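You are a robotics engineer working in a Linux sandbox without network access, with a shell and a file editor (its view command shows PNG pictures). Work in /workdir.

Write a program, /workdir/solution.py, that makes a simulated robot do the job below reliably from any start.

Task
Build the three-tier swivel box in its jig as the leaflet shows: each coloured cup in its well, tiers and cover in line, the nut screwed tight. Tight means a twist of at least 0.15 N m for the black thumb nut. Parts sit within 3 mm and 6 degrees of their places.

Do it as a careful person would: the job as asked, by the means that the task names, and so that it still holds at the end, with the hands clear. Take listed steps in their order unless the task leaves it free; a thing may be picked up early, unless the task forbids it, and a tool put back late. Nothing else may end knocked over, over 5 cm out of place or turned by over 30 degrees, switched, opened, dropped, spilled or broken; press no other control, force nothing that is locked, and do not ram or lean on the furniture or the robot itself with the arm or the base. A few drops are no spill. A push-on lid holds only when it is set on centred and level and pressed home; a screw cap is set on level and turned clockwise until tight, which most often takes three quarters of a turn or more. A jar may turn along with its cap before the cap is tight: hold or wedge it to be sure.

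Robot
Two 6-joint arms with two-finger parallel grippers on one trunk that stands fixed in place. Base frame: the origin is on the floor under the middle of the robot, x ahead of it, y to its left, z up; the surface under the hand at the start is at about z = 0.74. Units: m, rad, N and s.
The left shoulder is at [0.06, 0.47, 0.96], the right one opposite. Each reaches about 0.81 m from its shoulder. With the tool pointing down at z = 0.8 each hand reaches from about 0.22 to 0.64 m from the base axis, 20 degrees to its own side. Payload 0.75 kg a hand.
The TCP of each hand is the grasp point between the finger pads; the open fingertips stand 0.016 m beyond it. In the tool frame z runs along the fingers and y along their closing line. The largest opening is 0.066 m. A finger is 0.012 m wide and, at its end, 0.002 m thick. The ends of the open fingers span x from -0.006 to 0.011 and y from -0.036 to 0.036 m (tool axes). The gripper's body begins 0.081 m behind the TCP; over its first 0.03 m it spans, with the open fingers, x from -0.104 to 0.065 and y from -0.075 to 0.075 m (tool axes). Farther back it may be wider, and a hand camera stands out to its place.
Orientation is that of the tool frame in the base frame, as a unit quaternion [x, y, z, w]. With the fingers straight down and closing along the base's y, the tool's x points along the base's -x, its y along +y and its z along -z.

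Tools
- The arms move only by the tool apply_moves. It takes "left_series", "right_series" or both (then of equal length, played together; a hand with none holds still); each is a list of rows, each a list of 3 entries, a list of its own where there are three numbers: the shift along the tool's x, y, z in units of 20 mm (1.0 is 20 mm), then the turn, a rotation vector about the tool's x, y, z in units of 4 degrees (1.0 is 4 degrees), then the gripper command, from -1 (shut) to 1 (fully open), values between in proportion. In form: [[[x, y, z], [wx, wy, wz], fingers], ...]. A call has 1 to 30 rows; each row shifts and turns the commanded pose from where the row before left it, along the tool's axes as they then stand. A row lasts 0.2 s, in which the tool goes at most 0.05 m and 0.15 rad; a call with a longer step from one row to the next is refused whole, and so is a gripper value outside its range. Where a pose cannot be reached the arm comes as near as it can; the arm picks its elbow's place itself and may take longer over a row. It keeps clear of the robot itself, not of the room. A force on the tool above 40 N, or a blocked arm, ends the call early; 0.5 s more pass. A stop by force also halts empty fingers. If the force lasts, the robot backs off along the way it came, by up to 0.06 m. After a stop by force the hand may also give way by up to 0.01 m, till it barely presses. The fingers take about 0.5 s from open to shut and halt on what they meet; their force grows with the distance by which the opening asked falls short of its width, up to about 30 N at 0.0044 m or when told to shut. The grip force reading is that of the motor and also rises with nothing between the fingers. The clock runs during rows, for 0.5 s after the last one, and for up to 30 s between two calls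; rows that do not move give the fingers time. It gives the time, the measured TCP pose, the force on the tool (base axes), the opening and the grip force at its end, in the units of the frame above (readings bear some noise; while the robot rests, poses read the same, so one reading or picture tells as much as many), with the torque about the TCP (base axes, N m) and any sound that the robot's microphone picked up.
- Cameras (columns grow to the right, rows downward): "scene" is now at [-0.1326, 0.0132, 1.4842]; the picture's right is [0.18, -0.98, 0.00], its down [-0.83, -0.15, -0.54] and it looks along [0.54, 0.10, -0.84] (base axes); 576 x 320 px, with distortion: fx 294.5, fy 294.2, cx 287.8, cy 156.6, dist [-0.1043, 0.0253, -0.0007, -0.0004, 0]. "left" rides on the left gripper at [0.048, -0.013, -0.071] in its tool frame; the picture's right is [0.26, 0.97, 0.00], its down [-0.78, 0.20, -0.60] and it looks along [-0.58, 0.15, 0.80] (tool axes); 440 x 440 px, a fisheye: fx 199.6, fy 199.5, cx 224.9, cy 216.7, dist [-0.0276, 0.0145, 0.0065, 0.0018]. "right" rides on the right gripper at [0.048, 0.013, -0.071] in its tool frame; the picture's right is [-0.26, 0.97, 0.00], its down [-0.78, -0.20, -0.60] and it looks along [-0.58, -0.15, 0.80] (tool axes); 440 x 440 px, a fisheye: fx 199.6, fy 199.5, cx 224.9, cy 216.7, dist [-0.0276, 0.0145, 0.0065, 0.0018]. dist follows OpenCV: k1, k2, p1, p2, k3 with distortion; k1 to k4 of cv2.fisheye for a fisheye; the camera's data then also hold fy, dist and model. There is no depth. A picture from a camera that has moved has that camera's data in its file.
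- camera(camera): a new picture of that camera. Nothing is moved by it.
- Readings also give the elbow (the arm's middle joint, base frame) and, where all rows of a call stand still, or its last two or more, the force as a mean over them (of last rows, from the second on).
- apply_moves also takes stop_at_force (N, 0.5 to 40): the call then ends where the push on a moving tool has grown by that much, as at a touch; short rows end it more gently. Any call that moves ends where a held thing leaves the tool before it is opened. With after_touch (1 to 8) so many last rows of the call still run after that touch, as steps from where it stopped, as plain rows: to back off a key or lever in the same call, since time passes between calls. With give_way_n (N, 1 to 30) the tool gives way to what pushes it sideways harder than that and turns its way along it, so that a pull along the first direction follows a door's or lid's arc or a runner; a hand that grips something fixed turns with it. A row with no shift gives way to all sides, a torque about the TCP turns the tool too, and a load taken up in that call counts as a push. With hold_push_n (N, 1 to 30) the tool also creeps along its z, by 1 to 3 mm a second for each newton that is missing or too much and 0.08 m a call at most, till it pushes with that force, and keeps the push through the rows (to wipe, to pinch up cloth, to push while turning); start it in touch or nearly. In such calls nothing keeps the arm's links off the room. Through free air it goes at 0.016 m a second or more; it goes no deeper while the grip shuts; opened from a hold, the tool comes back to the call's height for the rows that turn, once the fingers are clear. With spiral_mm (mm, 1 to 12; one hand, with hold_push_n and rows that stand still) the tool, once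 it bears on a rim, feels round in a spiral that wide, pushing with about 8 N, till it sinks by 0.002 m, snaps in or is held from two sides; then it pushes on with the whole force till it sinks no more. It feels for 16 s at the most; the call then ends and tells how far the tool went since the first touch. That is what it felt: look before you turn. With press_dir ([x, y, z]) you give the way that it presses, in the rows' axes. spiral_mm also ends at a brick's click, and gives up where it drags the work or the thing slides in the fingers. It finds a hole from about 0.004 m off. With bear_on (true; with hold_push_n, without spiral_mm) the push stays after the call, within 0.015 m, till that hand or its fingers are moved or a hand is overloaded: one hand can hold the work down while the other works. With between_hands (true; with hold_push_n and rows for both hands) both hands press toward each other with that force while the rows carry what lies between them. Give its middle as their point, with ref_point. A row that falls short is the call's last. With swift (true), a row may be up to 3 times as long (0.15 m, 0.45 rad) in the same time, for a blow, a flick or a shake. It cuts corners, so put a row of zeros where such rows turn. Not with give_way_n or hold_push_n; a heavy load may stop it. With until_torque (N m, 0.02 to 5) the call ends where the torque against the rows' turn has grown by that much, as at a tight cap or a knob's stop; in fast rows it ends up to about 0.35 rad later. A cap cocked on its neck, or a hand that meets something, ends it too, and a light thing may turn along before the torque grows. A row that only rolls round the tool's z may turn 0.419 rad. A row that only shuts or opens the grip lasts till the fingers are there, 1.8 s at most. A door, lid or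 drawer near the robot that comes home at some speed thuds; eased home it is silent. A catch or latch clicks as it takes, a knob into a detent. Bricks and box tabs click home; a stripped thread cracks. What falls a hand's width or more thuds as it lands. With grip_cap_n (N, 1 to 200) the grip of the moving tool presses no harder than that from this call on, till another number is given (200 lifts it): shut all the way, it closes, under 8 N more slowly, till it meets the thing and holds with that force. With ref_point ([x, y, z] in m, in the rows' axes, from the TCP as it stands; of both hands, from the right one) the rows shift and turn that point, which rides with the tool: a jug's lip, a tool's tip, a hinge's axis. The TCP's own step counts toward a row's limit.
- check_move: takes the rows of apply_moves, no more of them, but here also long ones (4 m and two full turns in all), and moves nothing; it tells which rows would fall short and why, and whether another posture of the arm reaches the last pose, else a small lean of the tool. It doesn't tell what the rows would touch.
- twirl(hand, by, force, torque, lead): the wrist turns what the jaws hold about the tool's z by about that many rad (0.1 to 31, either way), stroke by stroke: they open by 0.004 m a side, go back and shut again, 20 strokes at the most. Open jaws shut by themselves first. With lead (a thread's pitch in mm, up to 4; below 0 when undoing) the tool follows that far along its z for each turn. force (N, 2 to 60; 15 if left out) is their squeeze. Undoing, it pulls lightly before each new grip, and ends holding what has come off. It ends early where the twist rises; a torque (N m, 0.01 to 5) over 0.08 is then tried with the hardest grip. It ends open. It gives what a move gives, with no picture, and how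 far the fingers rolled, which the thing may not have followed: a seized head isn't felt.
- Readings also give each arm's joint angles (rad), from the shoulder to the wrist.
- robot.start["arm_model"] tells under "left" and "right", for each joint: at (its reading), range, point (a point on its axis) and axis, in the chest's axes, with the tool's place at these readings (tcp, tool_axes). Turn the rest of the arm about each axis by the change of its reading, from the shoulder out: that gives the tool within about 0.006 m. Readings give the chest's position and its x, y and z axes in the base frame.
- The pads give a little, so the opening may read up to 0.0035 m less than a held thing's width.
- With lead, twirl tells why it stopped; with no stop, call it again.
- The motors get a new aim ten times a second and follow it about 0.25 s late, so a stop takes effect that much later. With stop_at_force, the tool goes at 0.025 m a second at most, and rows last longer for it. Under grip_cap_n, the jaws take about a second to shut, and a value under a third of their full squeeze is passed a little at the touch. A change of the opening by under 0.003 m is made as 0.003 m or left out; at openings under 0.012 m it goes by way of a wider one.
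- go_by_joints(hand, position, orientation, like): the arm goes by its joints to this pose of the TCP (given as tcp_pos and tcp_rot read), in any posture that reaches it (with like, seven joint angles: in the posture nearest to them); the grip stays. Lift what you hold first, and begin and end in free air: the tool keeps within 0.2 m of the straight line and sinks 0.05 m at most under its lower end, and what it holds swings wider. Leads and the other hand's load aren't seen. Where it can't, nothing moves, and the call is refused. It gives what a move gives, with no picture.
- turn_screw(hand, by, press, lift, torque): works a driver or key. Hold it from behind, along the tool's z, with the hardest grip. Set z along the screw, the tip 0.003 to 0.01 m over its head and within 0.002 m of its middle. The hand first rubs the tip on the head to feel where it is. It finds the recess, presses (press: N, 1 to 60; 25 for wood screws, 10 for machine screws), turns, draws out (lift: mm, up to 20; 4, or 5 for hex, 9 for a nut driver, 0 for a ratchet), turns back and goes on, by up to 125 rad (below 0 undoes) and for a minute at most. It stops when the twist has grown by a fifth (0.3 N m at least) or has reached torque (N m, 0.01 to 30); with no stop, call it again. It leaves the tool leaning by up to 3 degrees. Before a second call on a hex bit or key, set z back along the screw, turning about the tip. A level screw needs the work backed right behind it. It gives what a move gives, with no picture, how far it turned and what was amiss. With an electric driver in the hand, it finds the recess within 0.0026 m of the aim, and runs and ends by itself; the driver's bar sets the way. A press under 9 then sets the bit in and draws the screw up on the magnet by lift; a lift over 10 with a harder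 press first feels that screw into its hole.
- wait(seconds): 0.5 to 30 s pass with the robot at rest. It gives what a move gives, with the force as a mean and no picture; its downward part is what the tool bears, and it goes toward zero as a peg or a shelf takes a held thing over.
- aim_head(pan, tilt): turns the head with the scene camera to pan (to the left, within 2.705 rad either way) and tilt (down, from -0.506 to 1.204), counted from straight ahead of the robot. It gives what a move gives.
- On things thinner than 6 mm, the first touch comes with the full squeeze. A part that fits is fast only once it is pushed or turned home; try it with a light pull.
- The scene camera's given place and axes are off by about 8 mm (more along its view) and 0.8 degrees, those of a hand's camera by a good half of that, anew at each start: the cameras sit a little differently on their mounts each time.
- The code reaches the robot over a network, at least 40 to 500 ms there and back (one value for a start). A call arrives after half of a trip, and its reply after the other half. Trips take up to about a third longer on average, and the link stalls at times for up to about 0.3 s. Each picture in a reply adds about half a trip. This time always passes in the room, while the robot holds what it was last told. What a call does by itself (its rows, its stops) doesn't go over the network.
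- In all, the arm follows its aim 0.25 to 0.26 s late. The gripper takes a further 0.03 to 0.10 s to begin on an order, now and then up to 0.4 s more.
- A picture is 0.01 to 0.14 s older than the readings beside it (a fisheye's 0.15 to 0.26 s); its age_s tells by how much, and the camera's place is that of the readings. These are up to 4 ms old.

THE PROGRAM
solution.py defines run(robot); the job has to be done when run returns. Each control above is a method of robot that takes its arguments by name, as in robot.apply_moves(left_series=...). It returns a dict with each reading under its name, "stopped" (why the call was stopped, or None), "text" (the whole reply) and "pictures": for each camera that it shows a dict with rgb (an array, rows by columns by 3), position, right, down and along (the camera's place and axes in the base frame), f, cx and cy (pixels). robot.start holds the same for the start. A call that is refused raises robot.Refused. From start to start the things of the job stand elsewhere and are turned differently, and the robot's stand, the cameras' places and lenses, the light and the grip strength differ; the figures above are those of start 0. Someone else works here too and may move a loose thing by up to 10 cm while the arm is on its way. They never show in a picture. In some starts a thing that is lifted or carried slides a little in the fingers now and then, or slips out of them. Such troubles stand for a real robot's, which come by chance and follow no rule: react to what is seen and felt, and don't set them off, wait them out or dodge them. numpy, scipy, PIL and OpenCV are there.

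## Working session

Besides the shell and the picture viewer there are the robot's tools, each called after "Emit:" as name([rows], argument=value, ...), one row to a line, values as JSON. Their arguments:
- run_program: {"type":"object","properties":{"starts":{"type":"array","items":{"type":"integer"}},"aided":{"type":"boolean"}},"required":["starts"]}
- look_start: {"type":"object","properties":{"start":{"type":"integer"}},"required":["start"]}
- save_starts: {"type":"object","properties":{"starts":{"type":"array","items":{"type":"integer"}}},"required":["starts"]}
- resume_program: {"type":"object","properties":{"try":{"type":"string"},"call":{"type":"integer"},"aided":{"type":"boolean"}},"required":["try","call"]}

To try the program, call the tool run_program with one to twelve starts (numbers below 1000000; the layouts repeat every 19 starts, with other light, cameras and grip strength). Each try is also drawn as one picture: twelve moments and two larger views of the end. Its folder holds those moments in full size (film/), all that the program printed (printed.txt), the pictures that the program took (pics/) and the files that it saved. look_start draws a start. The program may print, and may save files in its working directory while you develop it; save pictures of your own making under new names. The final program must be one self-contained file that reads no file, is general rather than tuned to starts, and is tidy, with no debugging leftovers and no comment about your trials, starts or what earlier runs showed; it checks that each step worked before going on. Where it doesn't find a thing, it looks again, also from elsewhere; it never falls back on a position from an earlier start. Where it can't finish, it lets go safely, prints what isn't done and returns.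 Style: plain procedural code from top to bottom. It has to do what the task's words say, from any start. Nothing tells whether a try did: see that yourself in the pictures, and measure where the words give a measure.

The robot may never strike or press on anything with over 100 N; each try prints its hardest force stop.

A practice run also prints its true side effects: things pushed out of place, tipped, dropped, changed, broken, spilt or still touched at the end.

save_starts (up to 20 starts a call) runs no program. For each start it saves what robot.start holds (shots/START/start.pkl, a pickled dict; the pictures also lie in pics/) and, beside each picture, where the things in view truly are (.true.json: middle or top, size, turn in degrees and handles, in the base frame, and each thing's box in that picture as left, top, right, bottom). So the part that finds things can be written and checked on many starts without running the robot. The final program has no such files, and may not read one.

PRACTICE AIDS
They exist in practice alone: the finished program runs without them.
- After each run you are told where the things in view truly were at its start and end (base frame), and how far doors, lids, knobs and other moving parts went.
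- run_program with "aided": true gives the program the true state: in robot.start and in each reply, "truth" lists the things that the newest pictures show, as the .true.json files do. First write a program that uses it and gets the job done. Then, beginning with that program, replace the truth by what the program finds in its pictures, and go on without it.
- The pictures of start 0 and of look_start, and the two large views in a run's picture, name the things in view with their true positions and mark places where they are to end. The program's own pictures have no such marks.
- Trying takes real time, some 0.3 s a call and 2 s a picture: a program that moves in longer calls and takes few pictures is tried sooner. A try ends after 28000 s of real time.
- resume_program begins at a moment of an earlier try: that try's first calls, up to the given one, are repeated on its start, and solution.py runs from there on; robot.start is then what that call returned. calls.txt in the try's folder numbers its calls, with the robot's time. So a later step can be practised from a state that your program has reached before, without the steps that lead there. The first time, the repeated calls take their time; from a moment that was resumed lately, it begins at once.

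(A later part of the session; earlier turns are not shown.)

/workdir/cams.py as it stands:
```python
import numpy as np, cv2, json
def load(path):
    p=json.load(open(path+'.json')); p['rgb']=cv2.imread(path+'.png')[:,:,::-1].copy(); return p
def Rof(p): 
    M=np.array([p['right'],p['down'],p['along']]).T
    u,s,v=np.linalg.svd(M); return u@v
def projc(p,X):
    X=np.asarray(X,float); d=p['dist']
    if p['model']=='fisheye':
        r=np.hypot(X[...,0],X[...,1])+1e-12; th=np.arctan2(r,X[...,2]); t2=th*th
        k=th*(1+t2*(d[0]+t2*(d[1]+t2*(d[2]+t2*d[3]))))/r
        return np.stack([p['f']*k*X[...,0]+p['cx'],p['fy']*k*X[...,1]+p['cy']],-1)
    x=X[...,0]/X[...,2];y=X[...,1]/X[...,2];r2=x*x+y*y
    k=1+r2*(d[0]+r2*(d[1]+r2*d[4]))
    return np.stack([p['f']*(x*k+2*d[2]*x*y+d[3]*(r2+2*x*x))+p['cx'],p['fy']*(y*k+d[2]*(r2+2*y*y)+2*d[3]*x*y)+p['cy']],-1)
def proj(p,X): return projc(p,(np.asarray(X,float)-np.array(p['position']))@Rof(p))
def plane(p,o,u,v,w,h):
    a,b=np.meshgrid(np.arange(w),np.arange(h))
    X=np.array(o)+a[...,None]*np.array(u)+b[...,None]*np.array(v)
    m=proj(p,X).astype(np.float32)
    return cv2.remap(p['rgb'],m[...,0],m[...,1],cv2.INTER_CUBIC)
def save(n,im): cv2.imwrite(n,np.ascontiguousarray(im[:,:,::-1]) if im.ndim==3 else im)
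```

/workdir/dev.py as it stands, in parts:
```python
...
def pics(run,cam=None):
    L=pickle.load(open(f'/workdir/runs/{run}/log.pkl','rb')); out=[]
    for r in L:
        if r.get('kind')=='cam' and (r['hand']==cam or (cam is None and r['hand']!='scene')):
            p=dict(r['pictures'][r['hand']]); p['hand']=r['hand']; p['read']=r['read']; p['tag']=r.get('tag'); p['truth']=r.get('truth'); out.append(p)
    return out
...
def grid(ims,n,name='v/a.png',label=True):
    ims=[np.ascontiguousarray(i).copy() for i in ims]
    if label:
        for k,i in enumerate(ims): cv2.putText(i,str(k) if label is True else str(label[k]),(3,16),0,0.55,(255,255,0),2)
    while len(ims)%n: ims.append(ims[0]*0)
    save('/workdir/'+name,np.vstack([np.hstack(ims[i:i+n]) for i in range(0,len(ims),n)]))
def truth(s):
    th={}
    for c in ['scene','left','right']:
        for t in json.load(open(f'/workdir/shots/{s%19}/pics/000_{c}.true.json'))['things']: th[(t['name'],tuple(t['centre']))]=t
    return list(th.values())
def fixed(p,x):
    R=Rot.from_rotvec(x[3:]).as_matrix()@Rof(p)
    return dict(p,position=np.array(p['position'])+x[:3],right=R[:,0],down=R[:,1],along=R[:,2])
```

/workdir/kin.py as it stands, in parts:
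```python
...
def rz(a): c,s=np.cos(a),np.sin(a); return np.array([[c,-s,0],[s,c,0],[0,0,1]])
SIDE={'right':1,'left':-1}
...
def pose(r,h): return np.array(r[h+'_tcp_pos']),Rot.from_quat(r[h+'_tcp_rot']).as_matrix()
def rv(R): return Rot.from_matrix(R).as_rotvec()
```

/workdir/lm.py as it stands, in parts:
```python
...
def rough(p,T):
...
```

View /workdir/v/a.png

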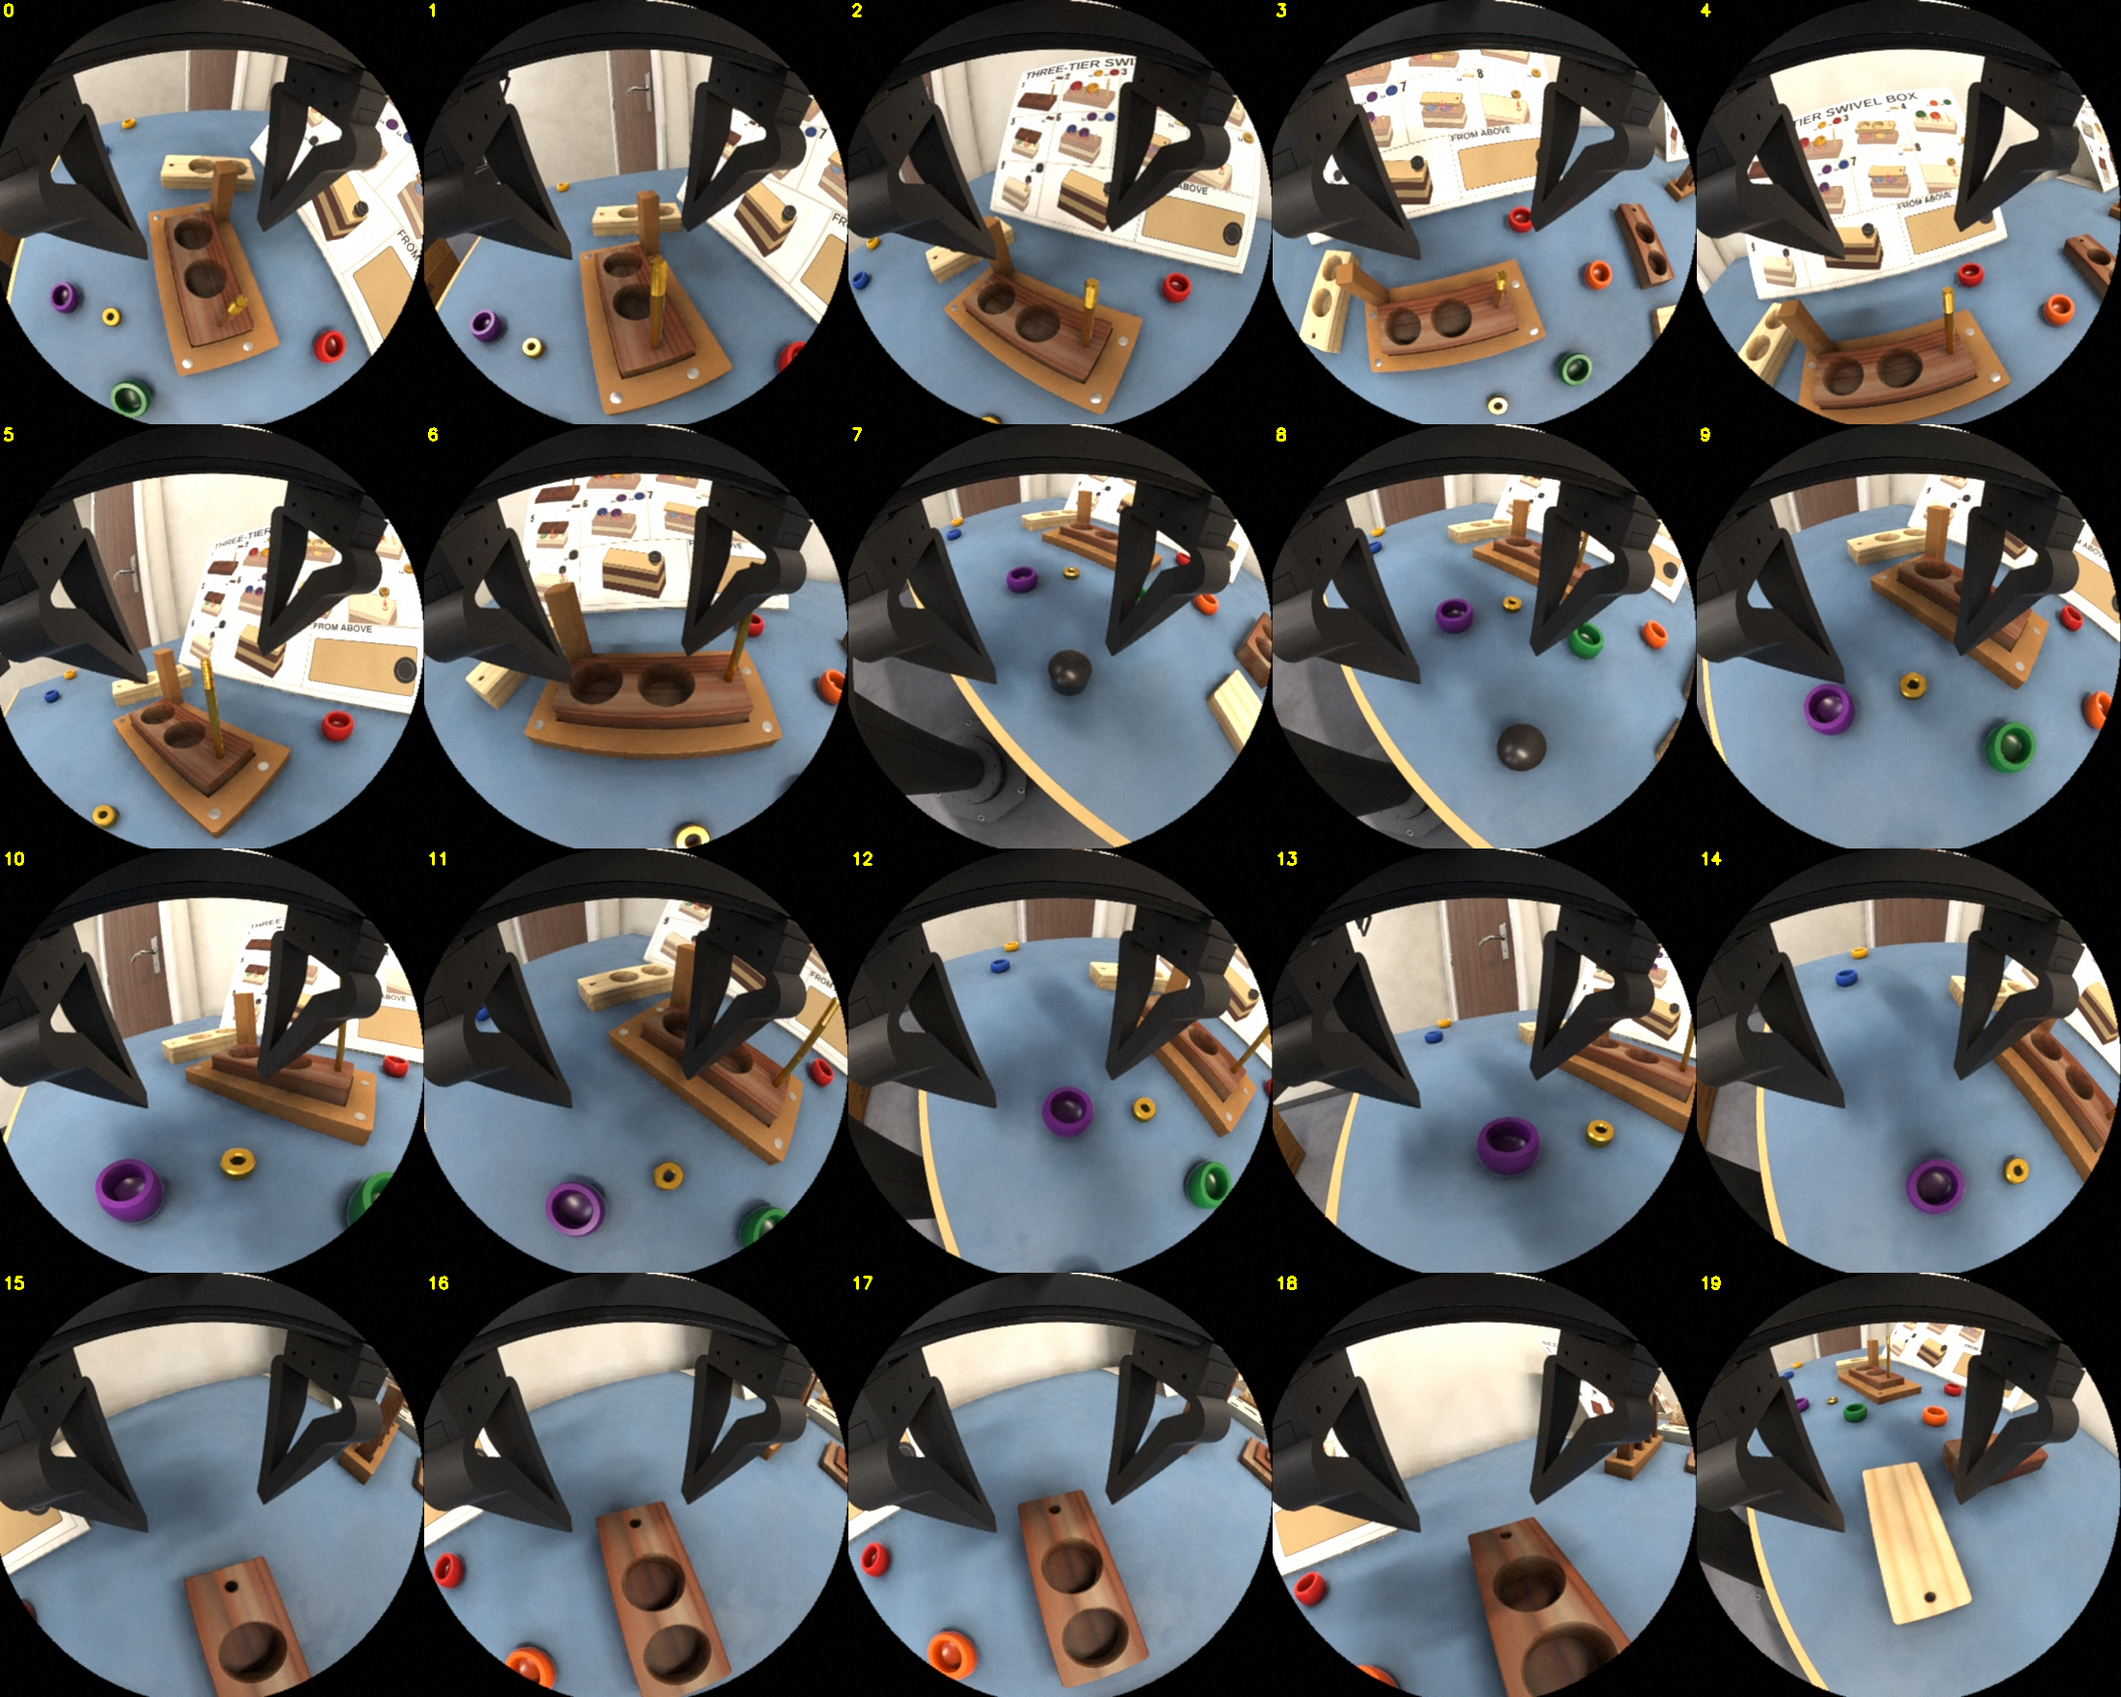

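```bash
cd /workdir; cat >> dev.py <<'E'
def unproj(p,uv):
    uv=np.asarray(uv,float); a=(uv[...,0]-p['cx'])/p['f']; b=(uv[...,1]-p['cy'])/p['fy']; r=np.hypot(a,b)+1e-12; d=p['dist']; th=r.copy()
    for _ in range(8): t2=th*th; th=r/(1+t2*(d[0]+t2*(d[1]+t2*(d[2]+t2*d[3]))))
    return np.stack([a/r*np.sin(th),b/r*np.sin(th),np.cos(th)],-1)
def zoom(p,uv,fov=0.35,n=300):
    R=Rof(p); d=R@unproj(p,uv); u=np.cross(d,[0,0,1]); u/=np.linalg.norm(u); v=np.cross(d,u); s=fov/n
    return plane(p,np.array(p['position'])+d-u*fov/2-v*fov/2,u*s,v*s,n,n)
E
python3 - <<'E'
from dev import *
P=pics('007_start0'); Q=pics('007_start7')
def at(k,x,y,fov):
    x=x*2200/2156-440*(k%5); y=y*2200/2156-440*(k//5)
    im=zoom(P[k],[439-x,439-y],fov); return (255*(im/255.)**0.7).astype(np.uint8)
grid([at(1,669,285,.35),at(2,1110,300,.3),at(5,211,690,.3),at(0,240,312,.3),at(7,1087,683,.35),at(10,241,1182,.3),at(13,1533,1165,.4),at(10,130,1210,.45),at(15,235,1612,.3),at(19,1962,1623,.3),at(14,1967,1205,.4),at(11,679,1195,.3)],4)
E
```

```text
(no output)
```

View /workdir/v/a.png

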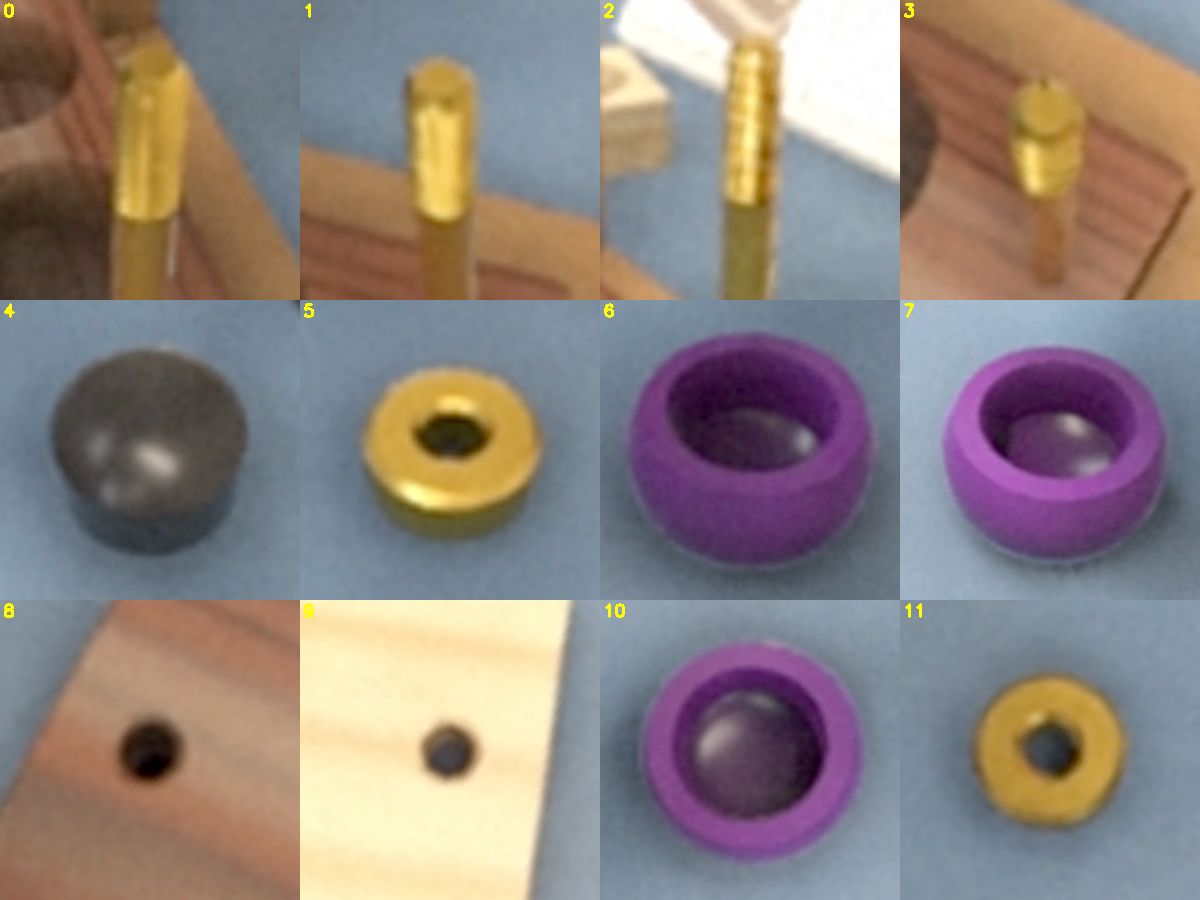

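```bash
cd /workdir
cat > track.py <<'E'
import numpy as np, cv2
from scipy.spatial import ConvexHull
from scipy.spatial.transform import Rotation as Rot
from scipy.ndimage import gaussian_filter1d

def frame(p=(0,0,0),R=np.eye(3)):
    T=np.eye(4); T[:3,:3]=R; T[:3,3]=p; return T
def inv(T): return frame(-T[:3,:3].T@T[:3,3],T[:3,:3].T)
def at(T,X): return np.asarray(X,float)@T[:3,:3].T+T[:3,3]
def nudge(x): return frame(x[:3],Rot.from_rotvec(x[3:]).as_matrix())
def gap(A,B):
    D=inv(A)@B; return np.r_[D[:3,3],Rot.from_matrix(D[:3,:3]).as_rotvec()]
def camframe(p):
    u,s,v=np.linalg.svd(np.array([p['right'],p['down'],p['along']]).T); return frame(p['position'],u@v)
def project(p,X):
    d=p['dist']
    if p['model']=='fisheye':
        r=np.hypot(X[...,0],X[...,1])+1e-12; th=np.arctan2(r,X[...,2]); t2=th*th
        k=th*(1+t2*(d[0]+t2*(d[1]+t2*(d[2]+t2*d[3]))))/r
        return np.stack([p['f']*k*X[...,0]+p['cx'],p['fy']*k*X[...,1]+p['cy']],-1)
    x=X[...,0]/X[...,2];y=X[...,1]/X[...,2];r2=x*x+y*y
    k=1+r2*(d[0]+r2*(d[1]+r2*d[4]))
    return np.stack([p['f']*(x*k+2*d[2]*x*y+d[3]*(r2+2*x*x))+p['cx'],p['fy']*(y*k+d[2]*(r2+2*y*y)+2*d[3]*x*y)+p['cy']],-1)

def line(a,b,step=2.0,trim=1.5):
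    a=np.array(a,float);b=np.array(b,float);L=np.linalg.norm(b-a);t=(b-a)/L
    s=np.linspace(trim,L-trim,max(2,int((L-2*trim)/step)+1))
    return np.c_[(a+s[:,None]*t)*1e-3,np.tile(t,(len(s),1))]
def ring(x,y,z,r,n=None):
    a=np.linspace(0,2*np.pi,n or max(14,int(r*3)),endpoint=False); c,s=np.cos(a),np.sin(a)
    return np.c_[(x+r*c)*1e-3,(y+r*s)*1e-3,z*1e-3+0*a,-s,c,0*a]
def corners(b): return np.array([[x,y,z] for x in b[0:2] for y in b[2:4] for z in b[4:6]],float)
def box_lines(b,bottom=True,upright=True,**kw):
    c=[(b[0],b[2]),(b[1],b[2]),(b[1],b[3]),(b[0],b[3])]; out=[]
    for i in range(4):
        out.append(line((*c[i],b[5]),(*c[i-1],b[5]),**kw))
        if bottom: out.append(line((*c[i],b[4]),(*c[i-1],b[4]),**kw))
        if upright: out.append(line((*c[i],b[4]),(*c[i],b[5]),**kw))
    return out
def lathe(x,y,prof,n=48): return np.vstack([ring(x,y,z,r,n)[:,:3] for r,z in prof])*1e3
def solid(P,grow=-0.3):
    e=ConvexHull(np.asarray(P)*1e-3).equations; e=e[np.unique(np.round(e,5),axis=0,return_index=True)[1]]
    e[:,3]-=grow*1e-3; return e
def hidden(X,eye,planes):
    a=planes[:,:3]@eye+planes[:,3]; d=(X-eye)@planes[:,:3].T
    with np.errstate(divide='ignore',invalid='ignore'): t=-a/d
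    return np.maximum(np.where(d<0,t,0).max(1),0)<np.minimum(np.where(d>0,t,1).min(1),1)
def silhouette(P,eye,step=1.5e-3):
    w=P.mean(0)-eye; w/=np.linalg.norm(w); u=np.cross(w,[0.3,0.5,0.8]); u/=np.linalg.norm(u); v=np.cross(w,u)
    D=P-eye; q=np.c_[D@u,D@v]/(D@w)[:,None]
    H=P[cv2.convexHull((q*1000).astype(np.float32),returnPoints=False)[:,0]]; H=np.vstack([H,H[:1]])
    seg=np.diff(H,axis=0); flat=np.linalg.norm(seg-np.outer(seg@w,w),axis=1); s=np.r_[0,np.cumsum(flat)]
    t=np.arange(0,s[-1],step); f=lambda t:np.stack([np.interp(t%s[-1],s,H[:,k]) for k in range(3)],1)
    T=f(t+step*.6)-f(t-step*.6)
    return np.c_[f(t),T/np.linalg.norm(T,axis=1)[:,None]]
def shape(lines,solids,rounds=()):
    return dict(lines=np.vstack([np.c_[l,np.full(len(l),i)] for i,l in enumerate(lines)]) if lines else np.zeros((0,7)),solids=solids,rounds=[r*1e-3 for r in rounds])
def outline(pic,sh,T,blocks=()):
    """T: shape -> camera; blocks: (pose in camera, planes)"""
    eye=inv(T)[:3,3]
    E=np.vstack([sh['lines']]+[np.c_[s,np.full(len(s),100+i)] for i,s in enumerate(silhouette(r,eye) for r in sh['rounds'])])
    for s in sh['solids']: E=E[~hidden(E[:,:3],eye,s)]
    for B,s in blocks:
        Bi=inv(B); E=E[~hidden(at(Bi@T,E[:,:3]),Bi[:3,3],s)]
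    X=at(T,E[:,:3]); uv=project(pic,X); d=project(pic,at(T,E[:,:3]+1e-4*E[:,3:6]))-uv
    h,w=pic['rgb'].shape[:2]; n=np.linalg.norm(d,axis=1)
    good=(uv>4).all(1)&(uv<[w-5,h-5]).all(1)&(X[:,2]>0.01)&(n>0.3*1e-4*pic['f']/np.linalg.norm(X,axis=1))
    if pic['model']=='fisheye': good&=np.hypot(uv[:,0]-pic['cx'],uv[:,1]-pic['cy'])<208
    return E[good],uv[good],np.c_[-d[:,1],d[:,0]][good]/n[good,None]
def features(pic):
    if 'feat' not in pic:
        l=np.log(pic['rgb'].astype(np.float32)+40)
        pic['feat']=np.dstack([l.mean(2),(l[...,2]-l[...,0])*0.8,(l[...,1]-(l[...,0]+l[...,2])/2)*1.0])
    return pic['feat']
def profiles(pic,uv,nrm,reach):
    s=np.arange(-reach-2,reach+2.01,0.5); tan=np.c_[nrm[:,1],-nrm[:,0]]; F=features(pic); acc=0
    for k in (-1.5,-0.5,0.5,1.5):
        m=(uv[:,None]+s[None,:,None]*nrm[:,None]+k*tan[:,None]).astype(np.float32)
        acc=acc+cv2.remap(F,m[...,0],m[...,1],cv2.INTER_CUBIC,borderMode=cv2.BORDER_REPLICATE)/4
    return s[3:-3],gaussian_filter1d(acc,1.2,axis=1,order=1)[:,3:-3]*2
def candidates(pic,uv,nrm,reach,keep=4):
    s,G=profiles(pic,uv,nrm,reach); g=np.linalg.norm(G,axis=2)
    a,b,c=g[:,:-2],g[:,1:-1],g[:,2:]
    peak=np.where((b>a)&(b>=c),b,0); off=s[1:-1]+0.25*(a-c)/np.minimum(a-2*b+c,-1e-9)
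    i=np.argsort(-peak,axis=1)[:,:keep]
    st=np.take_along_axis(peak,i,1)
    return np.where(st>0,np.take_along_axis(off,i,1),99),st
def jacobian(pic,T,X,nrm):
    uv=project(pic,at(T,X))
    return np.stack([((project(pic,at(T@nudge(e*1e-5),X))-uv)*nrm).sum(1)/1e-5 for e in np.eye(6)],1)
def fit(pic,sh,T0,cov,blocks=(),reaches=(6,3,2),T=None):
    P=np.linalg.inv(cov); T=T0 if T is None else T
    for reach in reaches:
        E,uv,nrm=outline(pic,sh,T,blocks)
        if len(E)<8: return None
        off,st=candidates(pic,uv,nrm,reach); J=jacobian(pic,T,E[:,:3],nrm)
        like=st**2/(st**2+0.04**2)*(0.3+0.7*st/(st.max(1,keepdims=True)+1e-9)); x0=gap(T0,T); x=np.zeros(6)
        for sig in np.geomspace(reach/2,max(0.45,reach/6),6):
            r=off-(J@x)[:,None]; w=like*np.exp(-0.5*(r/sig)**2); w/=w.sum(1,keepdims=True)+0.1
            k=1/(4*max(sig,0.5)**2); H=J.T@(J*w.sum(1)[:,None])*k; 
            x=np.linalg.solve(H+P,J.T@(w*off).sum(1)*k-P@x0)
        T=T@nudge(x)
    res=(w*r).sum(1)/(w.sum(1)+1e-9)
    return dict(T=T,info=H,score=w.sum(1).mean(),n=len(E),E=E,res=res,w=w.sum(1),uv=uv+nrm*(J@x)[:,None],nrm=nrm,J=J)
E
cat > geo.py <<'E'
from track import *
G0=dict(bx=85,by0=-43,by1=45,bz=12,tz=27,w1=-36,w2=10,wr=18,px=50,pr=3,sx0=-66,sx1=-52,sy0=25.5,sy1=41,sz=85,tx=62,ty=25,scx=75,sc1=18,sc2=-32,scr=3.5,scz=12.5,ptop=102,
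 cr=16.5,cro=14.5,cri=11.5,cz=17,crb=13,czm=8.5,hr=3.5)
def jig(g):
    board=(-g['bx'],g['bx'],g['by0'],g['by1'],0,g['bz']); tier=(-g['tx'],g['tx'],-g['ty'],g['ty'],g['bz'],g['tz']); stop=(g['sx0'],g['sx1'],g['sy0'],g['sy1'],g['bz'],g['sz'])
    L=box_lines(board,step=3)+box_lines(tier,bottom=False,upright=False,step=3,trim=4)+box_lines(stop,bottom=False,step=3)+[ring(g[w],0,g['tz'],g['wr']) for w in ('w1','w2')]
    L+=[ring(s*g['scx'],g[y],g['scz'],g['scr'],10) for s in (-1,1) for y in ('sc1','sc2')]
    post=[(g['pr'],g['tz']+3),(g['pr'],g['ptop']-0.8),(g['pr']-0.8,g['ptop'])]
    return shape(L,[solid(corners(b)) for b in (board,tier,stop)]+[solid(lathe(g['px'],0,post,8))],[lathe(g['px'],0,post,24)])
def cup(g):
    z=np.linspace(0,g['cz'],9); r=np.polyval(np.polyfit([0,g['czm'],g['cz']],[g['crb'],g['cr'],g['cro']],2),z); prof=list(zip(r,z))
    return shape([ring(0,0,g['cz'],g['cri'])],[],[lathe(0,0,prof)])
def tier(g,h=23,wells=True):
    b=(-g['tx'],g['tx'],-g['ty'],g['ty'],0,h)
    return shape(box_lines(b,upright=False,step=3,trim=4)+([ring(g[w],0,h,g['wr']) for w in ('w1','w2')] if wells else [])+[ring(g['px'],0,h,g['hr'])],[solid(corners(b))])
E
cat >> dev.py <<'E'
from track import frame,inv,at,nudge,gap,camframe,project
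def place(t,z=0.74): return frame([t['centre'][0],t['centre'][1],z],rz(np.radians(t['yaw'])))
def draw(p,fits,s=2,crop=None):
    im=cv2.resize(p['rgb'],None,fx=s,fy=s,interpolation=cv2.INTER_CUBIC)
    for f in fits:
        if f is None: continue
        for uv,w in zip(f['uv'],f.get('w',np.ones(len(f['uv'])))):
            cv2.circle(im,tuple(np.round(((uv+.5)*s-.5)*16).astype(int)),12,(0,255,0) if w>0.5 else (255,0,255),-1,cv2.LINE_AA,4)
    if crop is not None:
        uv=np.vstack([f['uv'] for f in fits if f is not None]); c=(uv.min(0)+uv.max(0))/2*s
        im=cv2.getRectSubPix(im,(crop,crop),(float(round(c[0])),float(round(c[1]))))
    return np.ascontiguousarray(im[::-1,::-1]) if p['model']=='fisheye' else im
E
python3 - <<'E'
from dev import *
from geo import *
import time
P=pics('006_start0'); X=pickle.load(open('runs/006_start0/rough.pkl','rb')); T=truth(0)
Jg=place([t for t in T if t['name']=='bottom tier'][0]); sh=jig(G0); ims=[]
for k in [4,9,10,14,15,29]:
    p=P[k]; C=camframe(fixed(p,X[k][2])); t=time.time()
    f=fit(p,sh,inv(C)@Jg,np.diag([.002]*3+[.01]*3)**2); print(time.time()-t,f['score'],f['n'])
    ims.append(draw(p,[f],3,420))
grid(ims,3)
E
```

```text
0.03258562088012695 0.7604471020142294 608
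0.02862858772277832 0.7821791063690772 648
0.02774357795715332 0.7328506930994256 600
0.024918794631958008 0.7871472175506072 601
0.026124954223632812 0.6974455790832064 660
0.025579214096069336 0.7567913553490249 642
```

View /workdir/v/a.png

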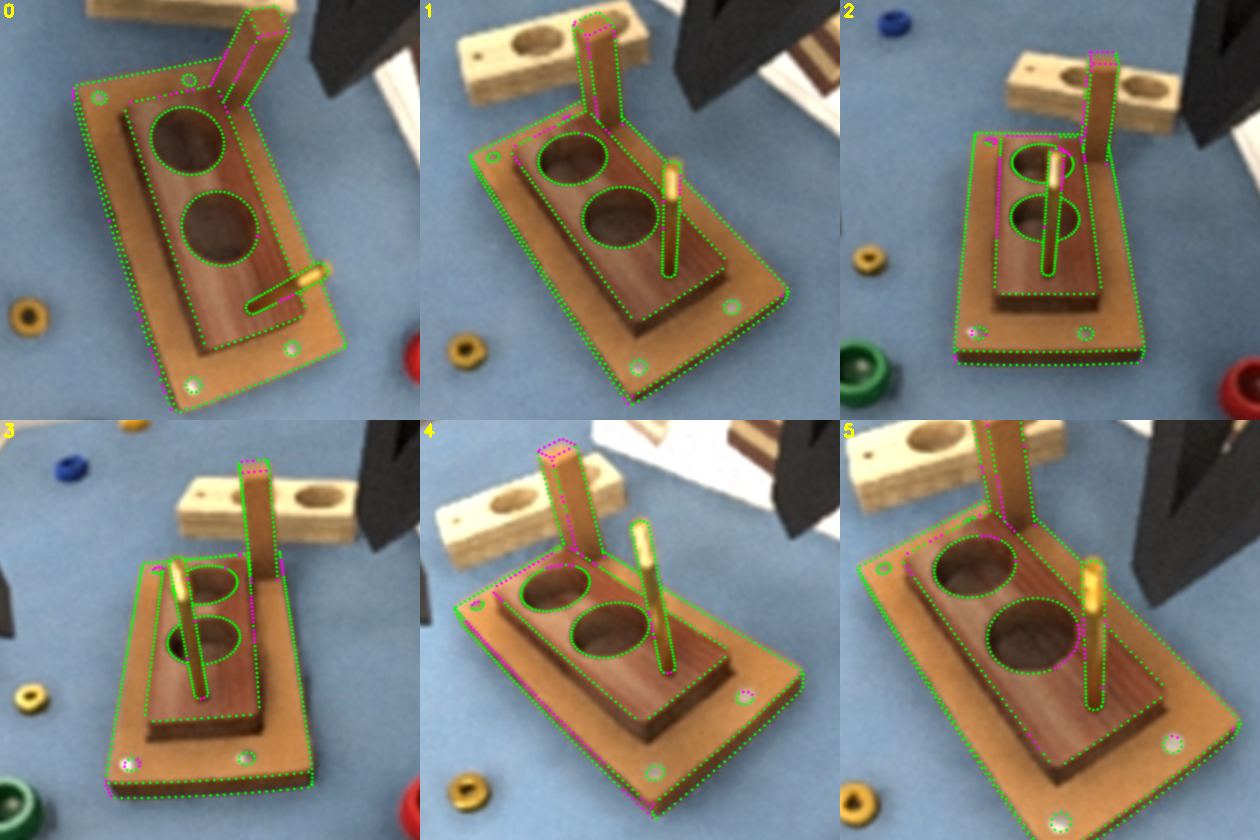

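```bash
cd /workdir; python3 - <<'E'
from dev import *
P=pics('006_start0','right')
W={}
for p in P: W.setdefault(round(p['read']['right_gripper_width'],3),[]).append(p)
print({k:len(v) for k,v in W.items()})
ims=[]
for k in [max(W),sorted(W)[-3]]:
    ps=[p for w in W if abs(w-k)<0.002 for p in W[w]]; print(k,len(ps))
    m=np.mean([p['rgb'] for p in ps],0); m=(255*np.clip(m/110,0,1)**0.8).astype(np.uint8)
    im=cv2.resize(m[140:400,20:420],None,fx=3,fy=3,interpolation=cv2.INTER_CUBIC)
    p=ps[0]; Tt=frame(*pose(p['read'],'right')); M=inv(camframe(p))@Tt
    for s in (-1,1):
        for x,z in [(0,0),(0.006,0.016),(-0.006,0.016),(0,-0.02),(0,-0.04)]:
            uv=(project(p,at(M,[x,s*k/2,z]))-[20,140]+.5)*3-.5; cv2.circle(im,tuple(np.round(uv).astype(int)),2,(255,0,0) if x>=0 else (0,255,0),-1)
    for u in range(20,420,20): cv2.putText(im,str(u),((u-20)*3,12),0,.4,(255,0,0)); im[:20,(u-20)*3+1]=(255,0,0)
    for v in range(140,400,20): cv2.putText(im,str(v),(0,(v-140)*3),0,.4,(255,0,0)); im[(v-140)*3+1,:20]=(255,0,0)
    ims.append(im)
print(inv(M))
grid(ims,1,label=False)
E
```

```text
{0.066: 11, 0.043: 6, 0.02: 6, 0.0: 6, 0.065: 1}
0.066 12
0.043 6
[[-0.2542 -0.7762 -0.577   0.0488]
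 [ 0.9672 -0.2042 -0.1514  0.0125]
 [-0.0003 -0.5966  0.8026 -0.0711]
 [ 0.      0.      0.      1.    ]]
```

View /workdir/v/a.png

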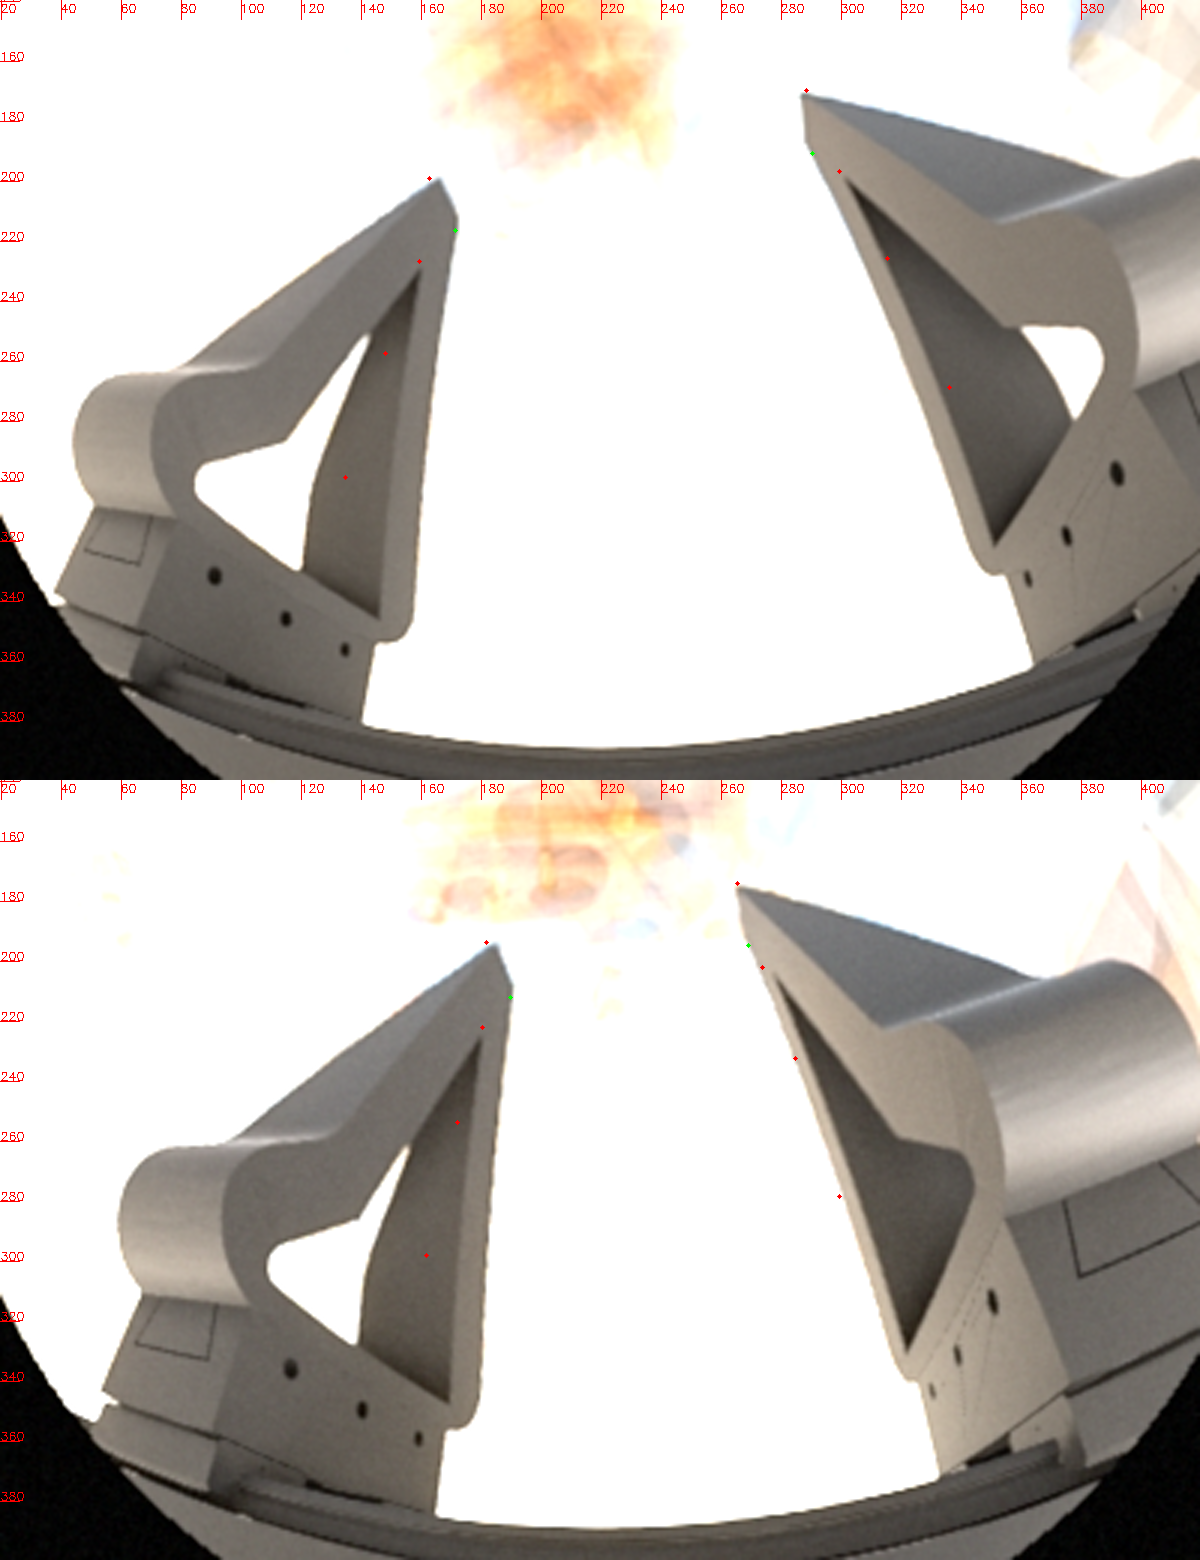

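```bash
cd /workdir; python3 - <<'E'
from dev import *
from scipy.optimize import least_squares
P=pics('006_start0','right'); p=P[0]
M=inv(camframe(p))@frame(*pose(p['read'],'right'))
V=dict(A=[(439,179),(802,94),(496,163),(738,106)],B=[(458,218),(805,140),(513,205),(741,150)],C=[(413,615),(975,560),(479,625),(903,588)],D=[(252,367),(997,222),(327,357),(882,249)],E=[(176,371),(1127,178),(230,362),(1042,198)],
F=[(178,517),(1134,392),(250,526),(1004,437)],G=[(376,642),(1006,574),(446,650),(920,602)],H=[(420,267),(846,176),(481,255),(776,193)],I=[(380,620),(995,547),(449,624),(907,573)],K=[(286,440),(1003,325),(358,438),(899,357)],h1=[(215,576),(1117,473),(291,589),(993,522)],h3=[(345,650),(1028,578),(419,658),(932,611)])
for k,v in V.items():
    uv=(np.array(v)+.5)/3-.5+[20,140]
    f=lambda x:(project(p,at(M,np.array([[x[0],s*(w/2+x[1]),x[2]] for w in (65.8,43) for s in (-1,1)])*1e-3))-uv).ravel()
    s=least_squares(f,[0,0,0.]); print(k,s.x,np.abs(s.fun).max().round(1))
import pickle
for s in range(6):
  d=pickle.load(open(f'shots/{s}/start.pkl','rb'))
  for h in SIDE:
    C=inv(frame(*pose(d,h)))@camframe(d['pictures'][h]); print(h,C[:3,3]*1000,np.degrees(rv(C[:3,:3])),d['pictures'][h]['f'],d[h+'_gripper_width'])
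E
```

```text
A [ 3.3921  0.2661 20.0702] 0.4
B [-4.4276 -0.6189 18.0423] 0.9
C [-32.4625   8.139  -48.2955] 3.3
D [ 15.4132   4.9197 -35.2222] 0.8
E [ 13.918   23.9836 -32.1709] 1.4
F [ 14.024    7.7843 -54.2384] 0.6
G [-23.6209   8.0137 -54.2084] 0.5
H [-2.706   1.921   1.9937] 0.4
I [-22.08     7.0915 -50.7676] 0.3
K [  5.7102   5.7615 -38.7314] 0.8
h1 [  7.1057   7.647  -57.2734] 0.3
h3 [-16.3049   7.3383 -57.3583] 0.3
right [ 49.0005  12.2723 -70.7818] [-25.6423 -33.2958 100.6703] 199.6 0.066
left [ 46.828  -11.944  -71.2688] [-31.1129 -23.8378  72.3687] 199.6 0.066
right [ 47.1988  13.0847 -70.8519] [-25.5893 -33.3182 100.8501] 199.6 0.066
left [ 49.3999 -13.0872 -71.0387] [-31.1797 -23.9578  72.4313] 199.6 0.066
right [ 48.2429  13.3405 -71.1809] [-25.6025 -33.2596 100.8229] 199.6 0.066
left [ 47.2416 -13.6246 -71.0351] [-31.1242 -23.9939  72.4023] 199.6 0.066
right [ 48.3726  13.0674 -70.79  ] [-25.8186 -33.3897 100.8945] 199.6 0.0661
left [ 46.9686 -12.4892 -70.955 ] [-31.3357 -24.0754  72.5065] 199.6 0.0661
right [ 48.4993  12.4884 -70.7381] [-25.7304 -33.4622 100.7316] 199.6 0.066
left [ 47.1159 -12.1136 -71.3814] [-31.1772 -23.9765  72.4238] 199.6 0.066
right [ 47.8112  13.3311 -70.9344] [-25.7545 -33.3267 100.8408] 199.6 0.066
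left [ 48.3984 -13.8427 -71.0815] [-31.1733 -24.0622  72.4082] 199.6 0.066
```

```bash
cd /workdir; cat >> geo.py <<'E'
FING=[[(4,0,19),(4,2,19),(-5,0,18),(-5,2,18),(15.4,5,-35),(14,24,-32),(-27,7,-50),(-27,26,-50)],
      [(x,y,z) for y in (5,29) for x,z in [(15,-34),(21,-38),(23,-45),(20,-53),(14,-56),(-27,-54),(-27,-45)]],
      corners((-26,16,7,36,-80,-52))]
FS={s:[solid(np.array(f)*[1,s,1],1.5) for f in FING] for s in (-1,1)}
BODY=solid(corners((-110,10,-90,90,-110,-66)),0)
def hand_blocks(M,w): return [(M@frame([0,s*w/2,0]),f) for s in (-1,1) for f in FS[s]]+[(M,BODY)]
F0=dict(Ax=3.5,Ay=0.,Az=18.,Bx=-4.5,By=0.,Bz=18.,Cx=-27.,Cy=7.3,Cz=-45.,Ex=14.,Ey=24.,Ez=-32.,Ox=3.5,Oy=1.,Oz=18.)
def fingers(g,w):
    L=[]
    for s in (-1,1):
        v=lambda k:np.array([g[k+'x'],s*(w*500+g[k+'y']),g[k+'z']])
        L+=[line(v('A'),v('B'),0.8,1.2),line(v('B'),v('C'),1.5,3),line(v('O'),v('E'),1.5,3)]
    return shape(L,[])
E
cat > ba_f.py <<'E'
from dev import *
from geo import *
from scipy.spatial import cKDTree
def dgeo(p,f,mk,g,keys,T,d=0.2):
    out=[]
    for k in keys:
        E,uv,n=outline(p,mk(dict(g,**{k:g[k]+d})),T)
        E0=f['E']; uv0=project(p,at(T,E0[:,:3]))
        if not len(E): out.append(np.zeros(len(E0))); continue
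        dist,i=cKDTree(np.c_[E[:,:3],E[:,6]]).query(np.c_[E0[:,:3],E0[:,6]])
        nn=f['nrm']+n[i]*np.sign((f['nrm']*n[i]).sum(1))[:,None]; nn/=np.linalg.norm(nn,axis=1)[:,None]
        out.append(np.where(dist<0.002,((uv[i]-uv0)*nn).sum(1)/d,0))
    return np.array(out).T
if __name__=='__main__':
  sets=[]
  for s in range(19):
    d=pickle.load(open(f'shots/{s}/start.pkl','rb'))
    for h in SIDE:
        ps=[dict(d['pictures'][h],read=d,hand=h)]
        if s in (0,1,7,11): ps+=[p for p in pics(f'006_start{s}',h)[:15] if p['read'][h+'_gripper_width']>0.015]
        M=inv(camframe(ps[0]))@frame(*pose(d,h)); sets.append([s,h,ps,M,M.copy()])
  g=dict(F0); keys=list(g)
  cov=np.diag([.003]*3+[.008]*3)**2
  for it in range(7):
    A=np.eye(len(keys))/2.0**2; b=-A@np.array([g[k]-F0[k] for k in keys]); fits=[]
    for S in sets:
        s,h,ps,M0,M=S; n=len(keys); H=np.zeros((6+n,6+n)); r=np.zeros(6+n)
        Ad=np.eye(6); Ad[:3,3:]=-np.cross(np.eye(3),-inv(M0)[:3,3]).T*-1*-1
        Pm=np.linalg.inv(cov); H[:6,:6]=Pm; r[:6]=-Pm@gap(M0,M); Ms=[]
        for p in ps:
            w=p['read'][h+'_gripper_width']; mk=lambda g:fingers(g,w)
            f=fit(p,mk(g),M0,cov,reaches=(12,6,3,2) if it==0 else (3,2),T=M); Ms.append(f['T']); fits.append((p,f))
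            Jg=dgeo(p,f,mk,g,keys,f['T']); J=np.c_[f['J'],Jg]; res=f['res']+f['J']@gap(M,f['T'])
            H+=J.T@(J*f['w'][:,None]); r+=J.T@(f['w']*res)
        K=np.linalg.inv(H[:6,:6]); A+=H[6:,6:]-H[6:,:6]@K@H[:6,6:]; b+=r[6:]-H[6:,:6]@K@r[:6]
        S[4]=M@nudge(K@r[:6])
    dx=np.linalg.solve(A,b)
    for k,v in zip(keys,dx): g[k]+=v
    print({k:round(float(v),2) for k,v in g.items()},np.mean([f['score'] for p,f in fits]),np.sqrt(np.mean(np.concatenate([f['res']**2 for p,f in fits]))))
  D=np.array([gap(S[3],S[4]) for S in sets])*[1e3,1e3,1e3,57.3,57.3,57.3]
  print(D[::2].mean(0),D[1::2].mean(0),D.std(0)); print(D[:4],np.sqrt(np.diag(K))*[1e3,1e3,1e3,57.3,57.3,57.3])
  pickle.dump({(S[0],S[1]):S[4] for S in sets},open('mounts.pkl','wb'))
  fits.sort(key=lambda x:x[1]['score'])
  grid([draw(p,[f],2,640)[120:520] for p,f in fits[:2]+fits[60:62]],2)
E
python3 ba_f.py
```

```text
{'Ax': 4.24, 'Ay': -0.65, 'Az': 16.92, 'Bx': -1.93, 'By': -1.03, 'Bz': 16.72, 'Cx': -25.13, 'Cy': 6.1, 'Cz': -39.52, 'Ex': 14.76, 'Ey': 25.26, 'Ez': -35.04, 'Ox': 5.25, 'Oy': 1.0, 'Oz': 15.71} 0.7355788714068681 0.5584221332839772
{'Ax': 4.06, 'Ay': -0.51, 'Az': 15.1, 'Bx': 1.0, 'By': -0.57, 'Bz': 15.17, 'Cx': -28.11, 'Cy': 7.96, 'Cz': -59.44, 'Ex': 17.71, 'Ey': 22.94, 'Ez': -33.85, 'Ox': 7.51, 'Oy': -0.96, 'Oz': 18.74} 0.7542141590517876 0.5169200195731808
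{'Ax': 3.59, 'Ay': -0.72, 'Az': 16.18, 'Bx': 3.83, 'By': -0.4, 'Bz': 15.03, 'Cx': -27.34, 'Cy': 8.37, 'Cz': -68.1, 'Ex': 21.18, 'Ey': 23.34, 'Ez': -34.02, 'Ox': 11.71, 'Oy': 2.26, 'Oz': 14.57} 0.4755780502960641 0.7657227190801552
{'Ax': 1.77, 'Ay': -0.73, 'Az': 24.93, 'Bx': 2.83, 'By': 0.54, 'Bz': 17.77, 'Cx': -22.23, 'Cy': 7.26, 'Cz': -53.14, 'Ex': 21.71, 'Ey': 28.12, 'Ez': -37.7, 'Ox': 10.75, 'Oy': 6.45, 'Oz': 16.29} 0.45094054056126764 0.7398409869715802
{'Ax': -1.51, 'Ay': 0.63, 'Az': 24.88, 'Bx': 0.03, 'By': 0.81, 'Bz': 19.23, 'Cx': -22.88, 'Cy': 7.07, 'Cz': -45.19, 'Ex': 18.62, 'Ey': 31.83, 'Ez': -38.01, 'Ox': 7.62, 'Oy': 9.08, 'Oz': 16.83} 0.4703054124987099 0.7244903715221352
{'Ax': 0.1, 'Ay': 0.62, 'Az': 17.07, 'Bx': -0.43, 'By': 0.98, 'Bz': 18.07, 'Cx': -25.62, 'Cy': 8.01, 'Cz': -49.91, 'Ex': 17.62, 'Ey': 34.13, 'Ez': -38.88, 'Ox': 7.01, 'Oy': 10.25, 'Oz': 15.95} 0.49928489401581566 0.6962386624600012
{'Ax': 0.34, 'Ay': -0.12, 'Az': 15.67, 'Bx': -1.21, 'By': 1.34, 'Bz': 18.85, 'Cx': -24.6, 'Cy': 7.75, 'Cz': -45.74, 'Ex': 15.53, 'Ey': 33.62, 'Ez': -33.36, 'Ox': 5.42, 'Oy': 10.97, 'Oz': 18.81} 0.5457235669958407 0.6498887432926328
[ 0.3377 -2.5731  0.9445  0.0925 -0.0152  0.1095] [ 0.3393  0.9201  0.2619  0.0401 -0.0193 -0.1126] [2.6524 2.8674 3.6193 0.2354 0.212  0.3581]
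[[-2.5896 -2.1088  4.6527  0.4891 -0.0617  0.3897]
 [-1.551  -3.3289 -2.7123 -0.2142 -0.2256  0.2031]
 [-0.7265 -3.341  -0.5096  0.2847 -0.073  -0.1147]
 [-1.9379  3.4605 -2.7548  0.2458  0.0696 -0.2522]] [0.1075 0.0851 0.2851 0.201  0.185  0.1249]
```

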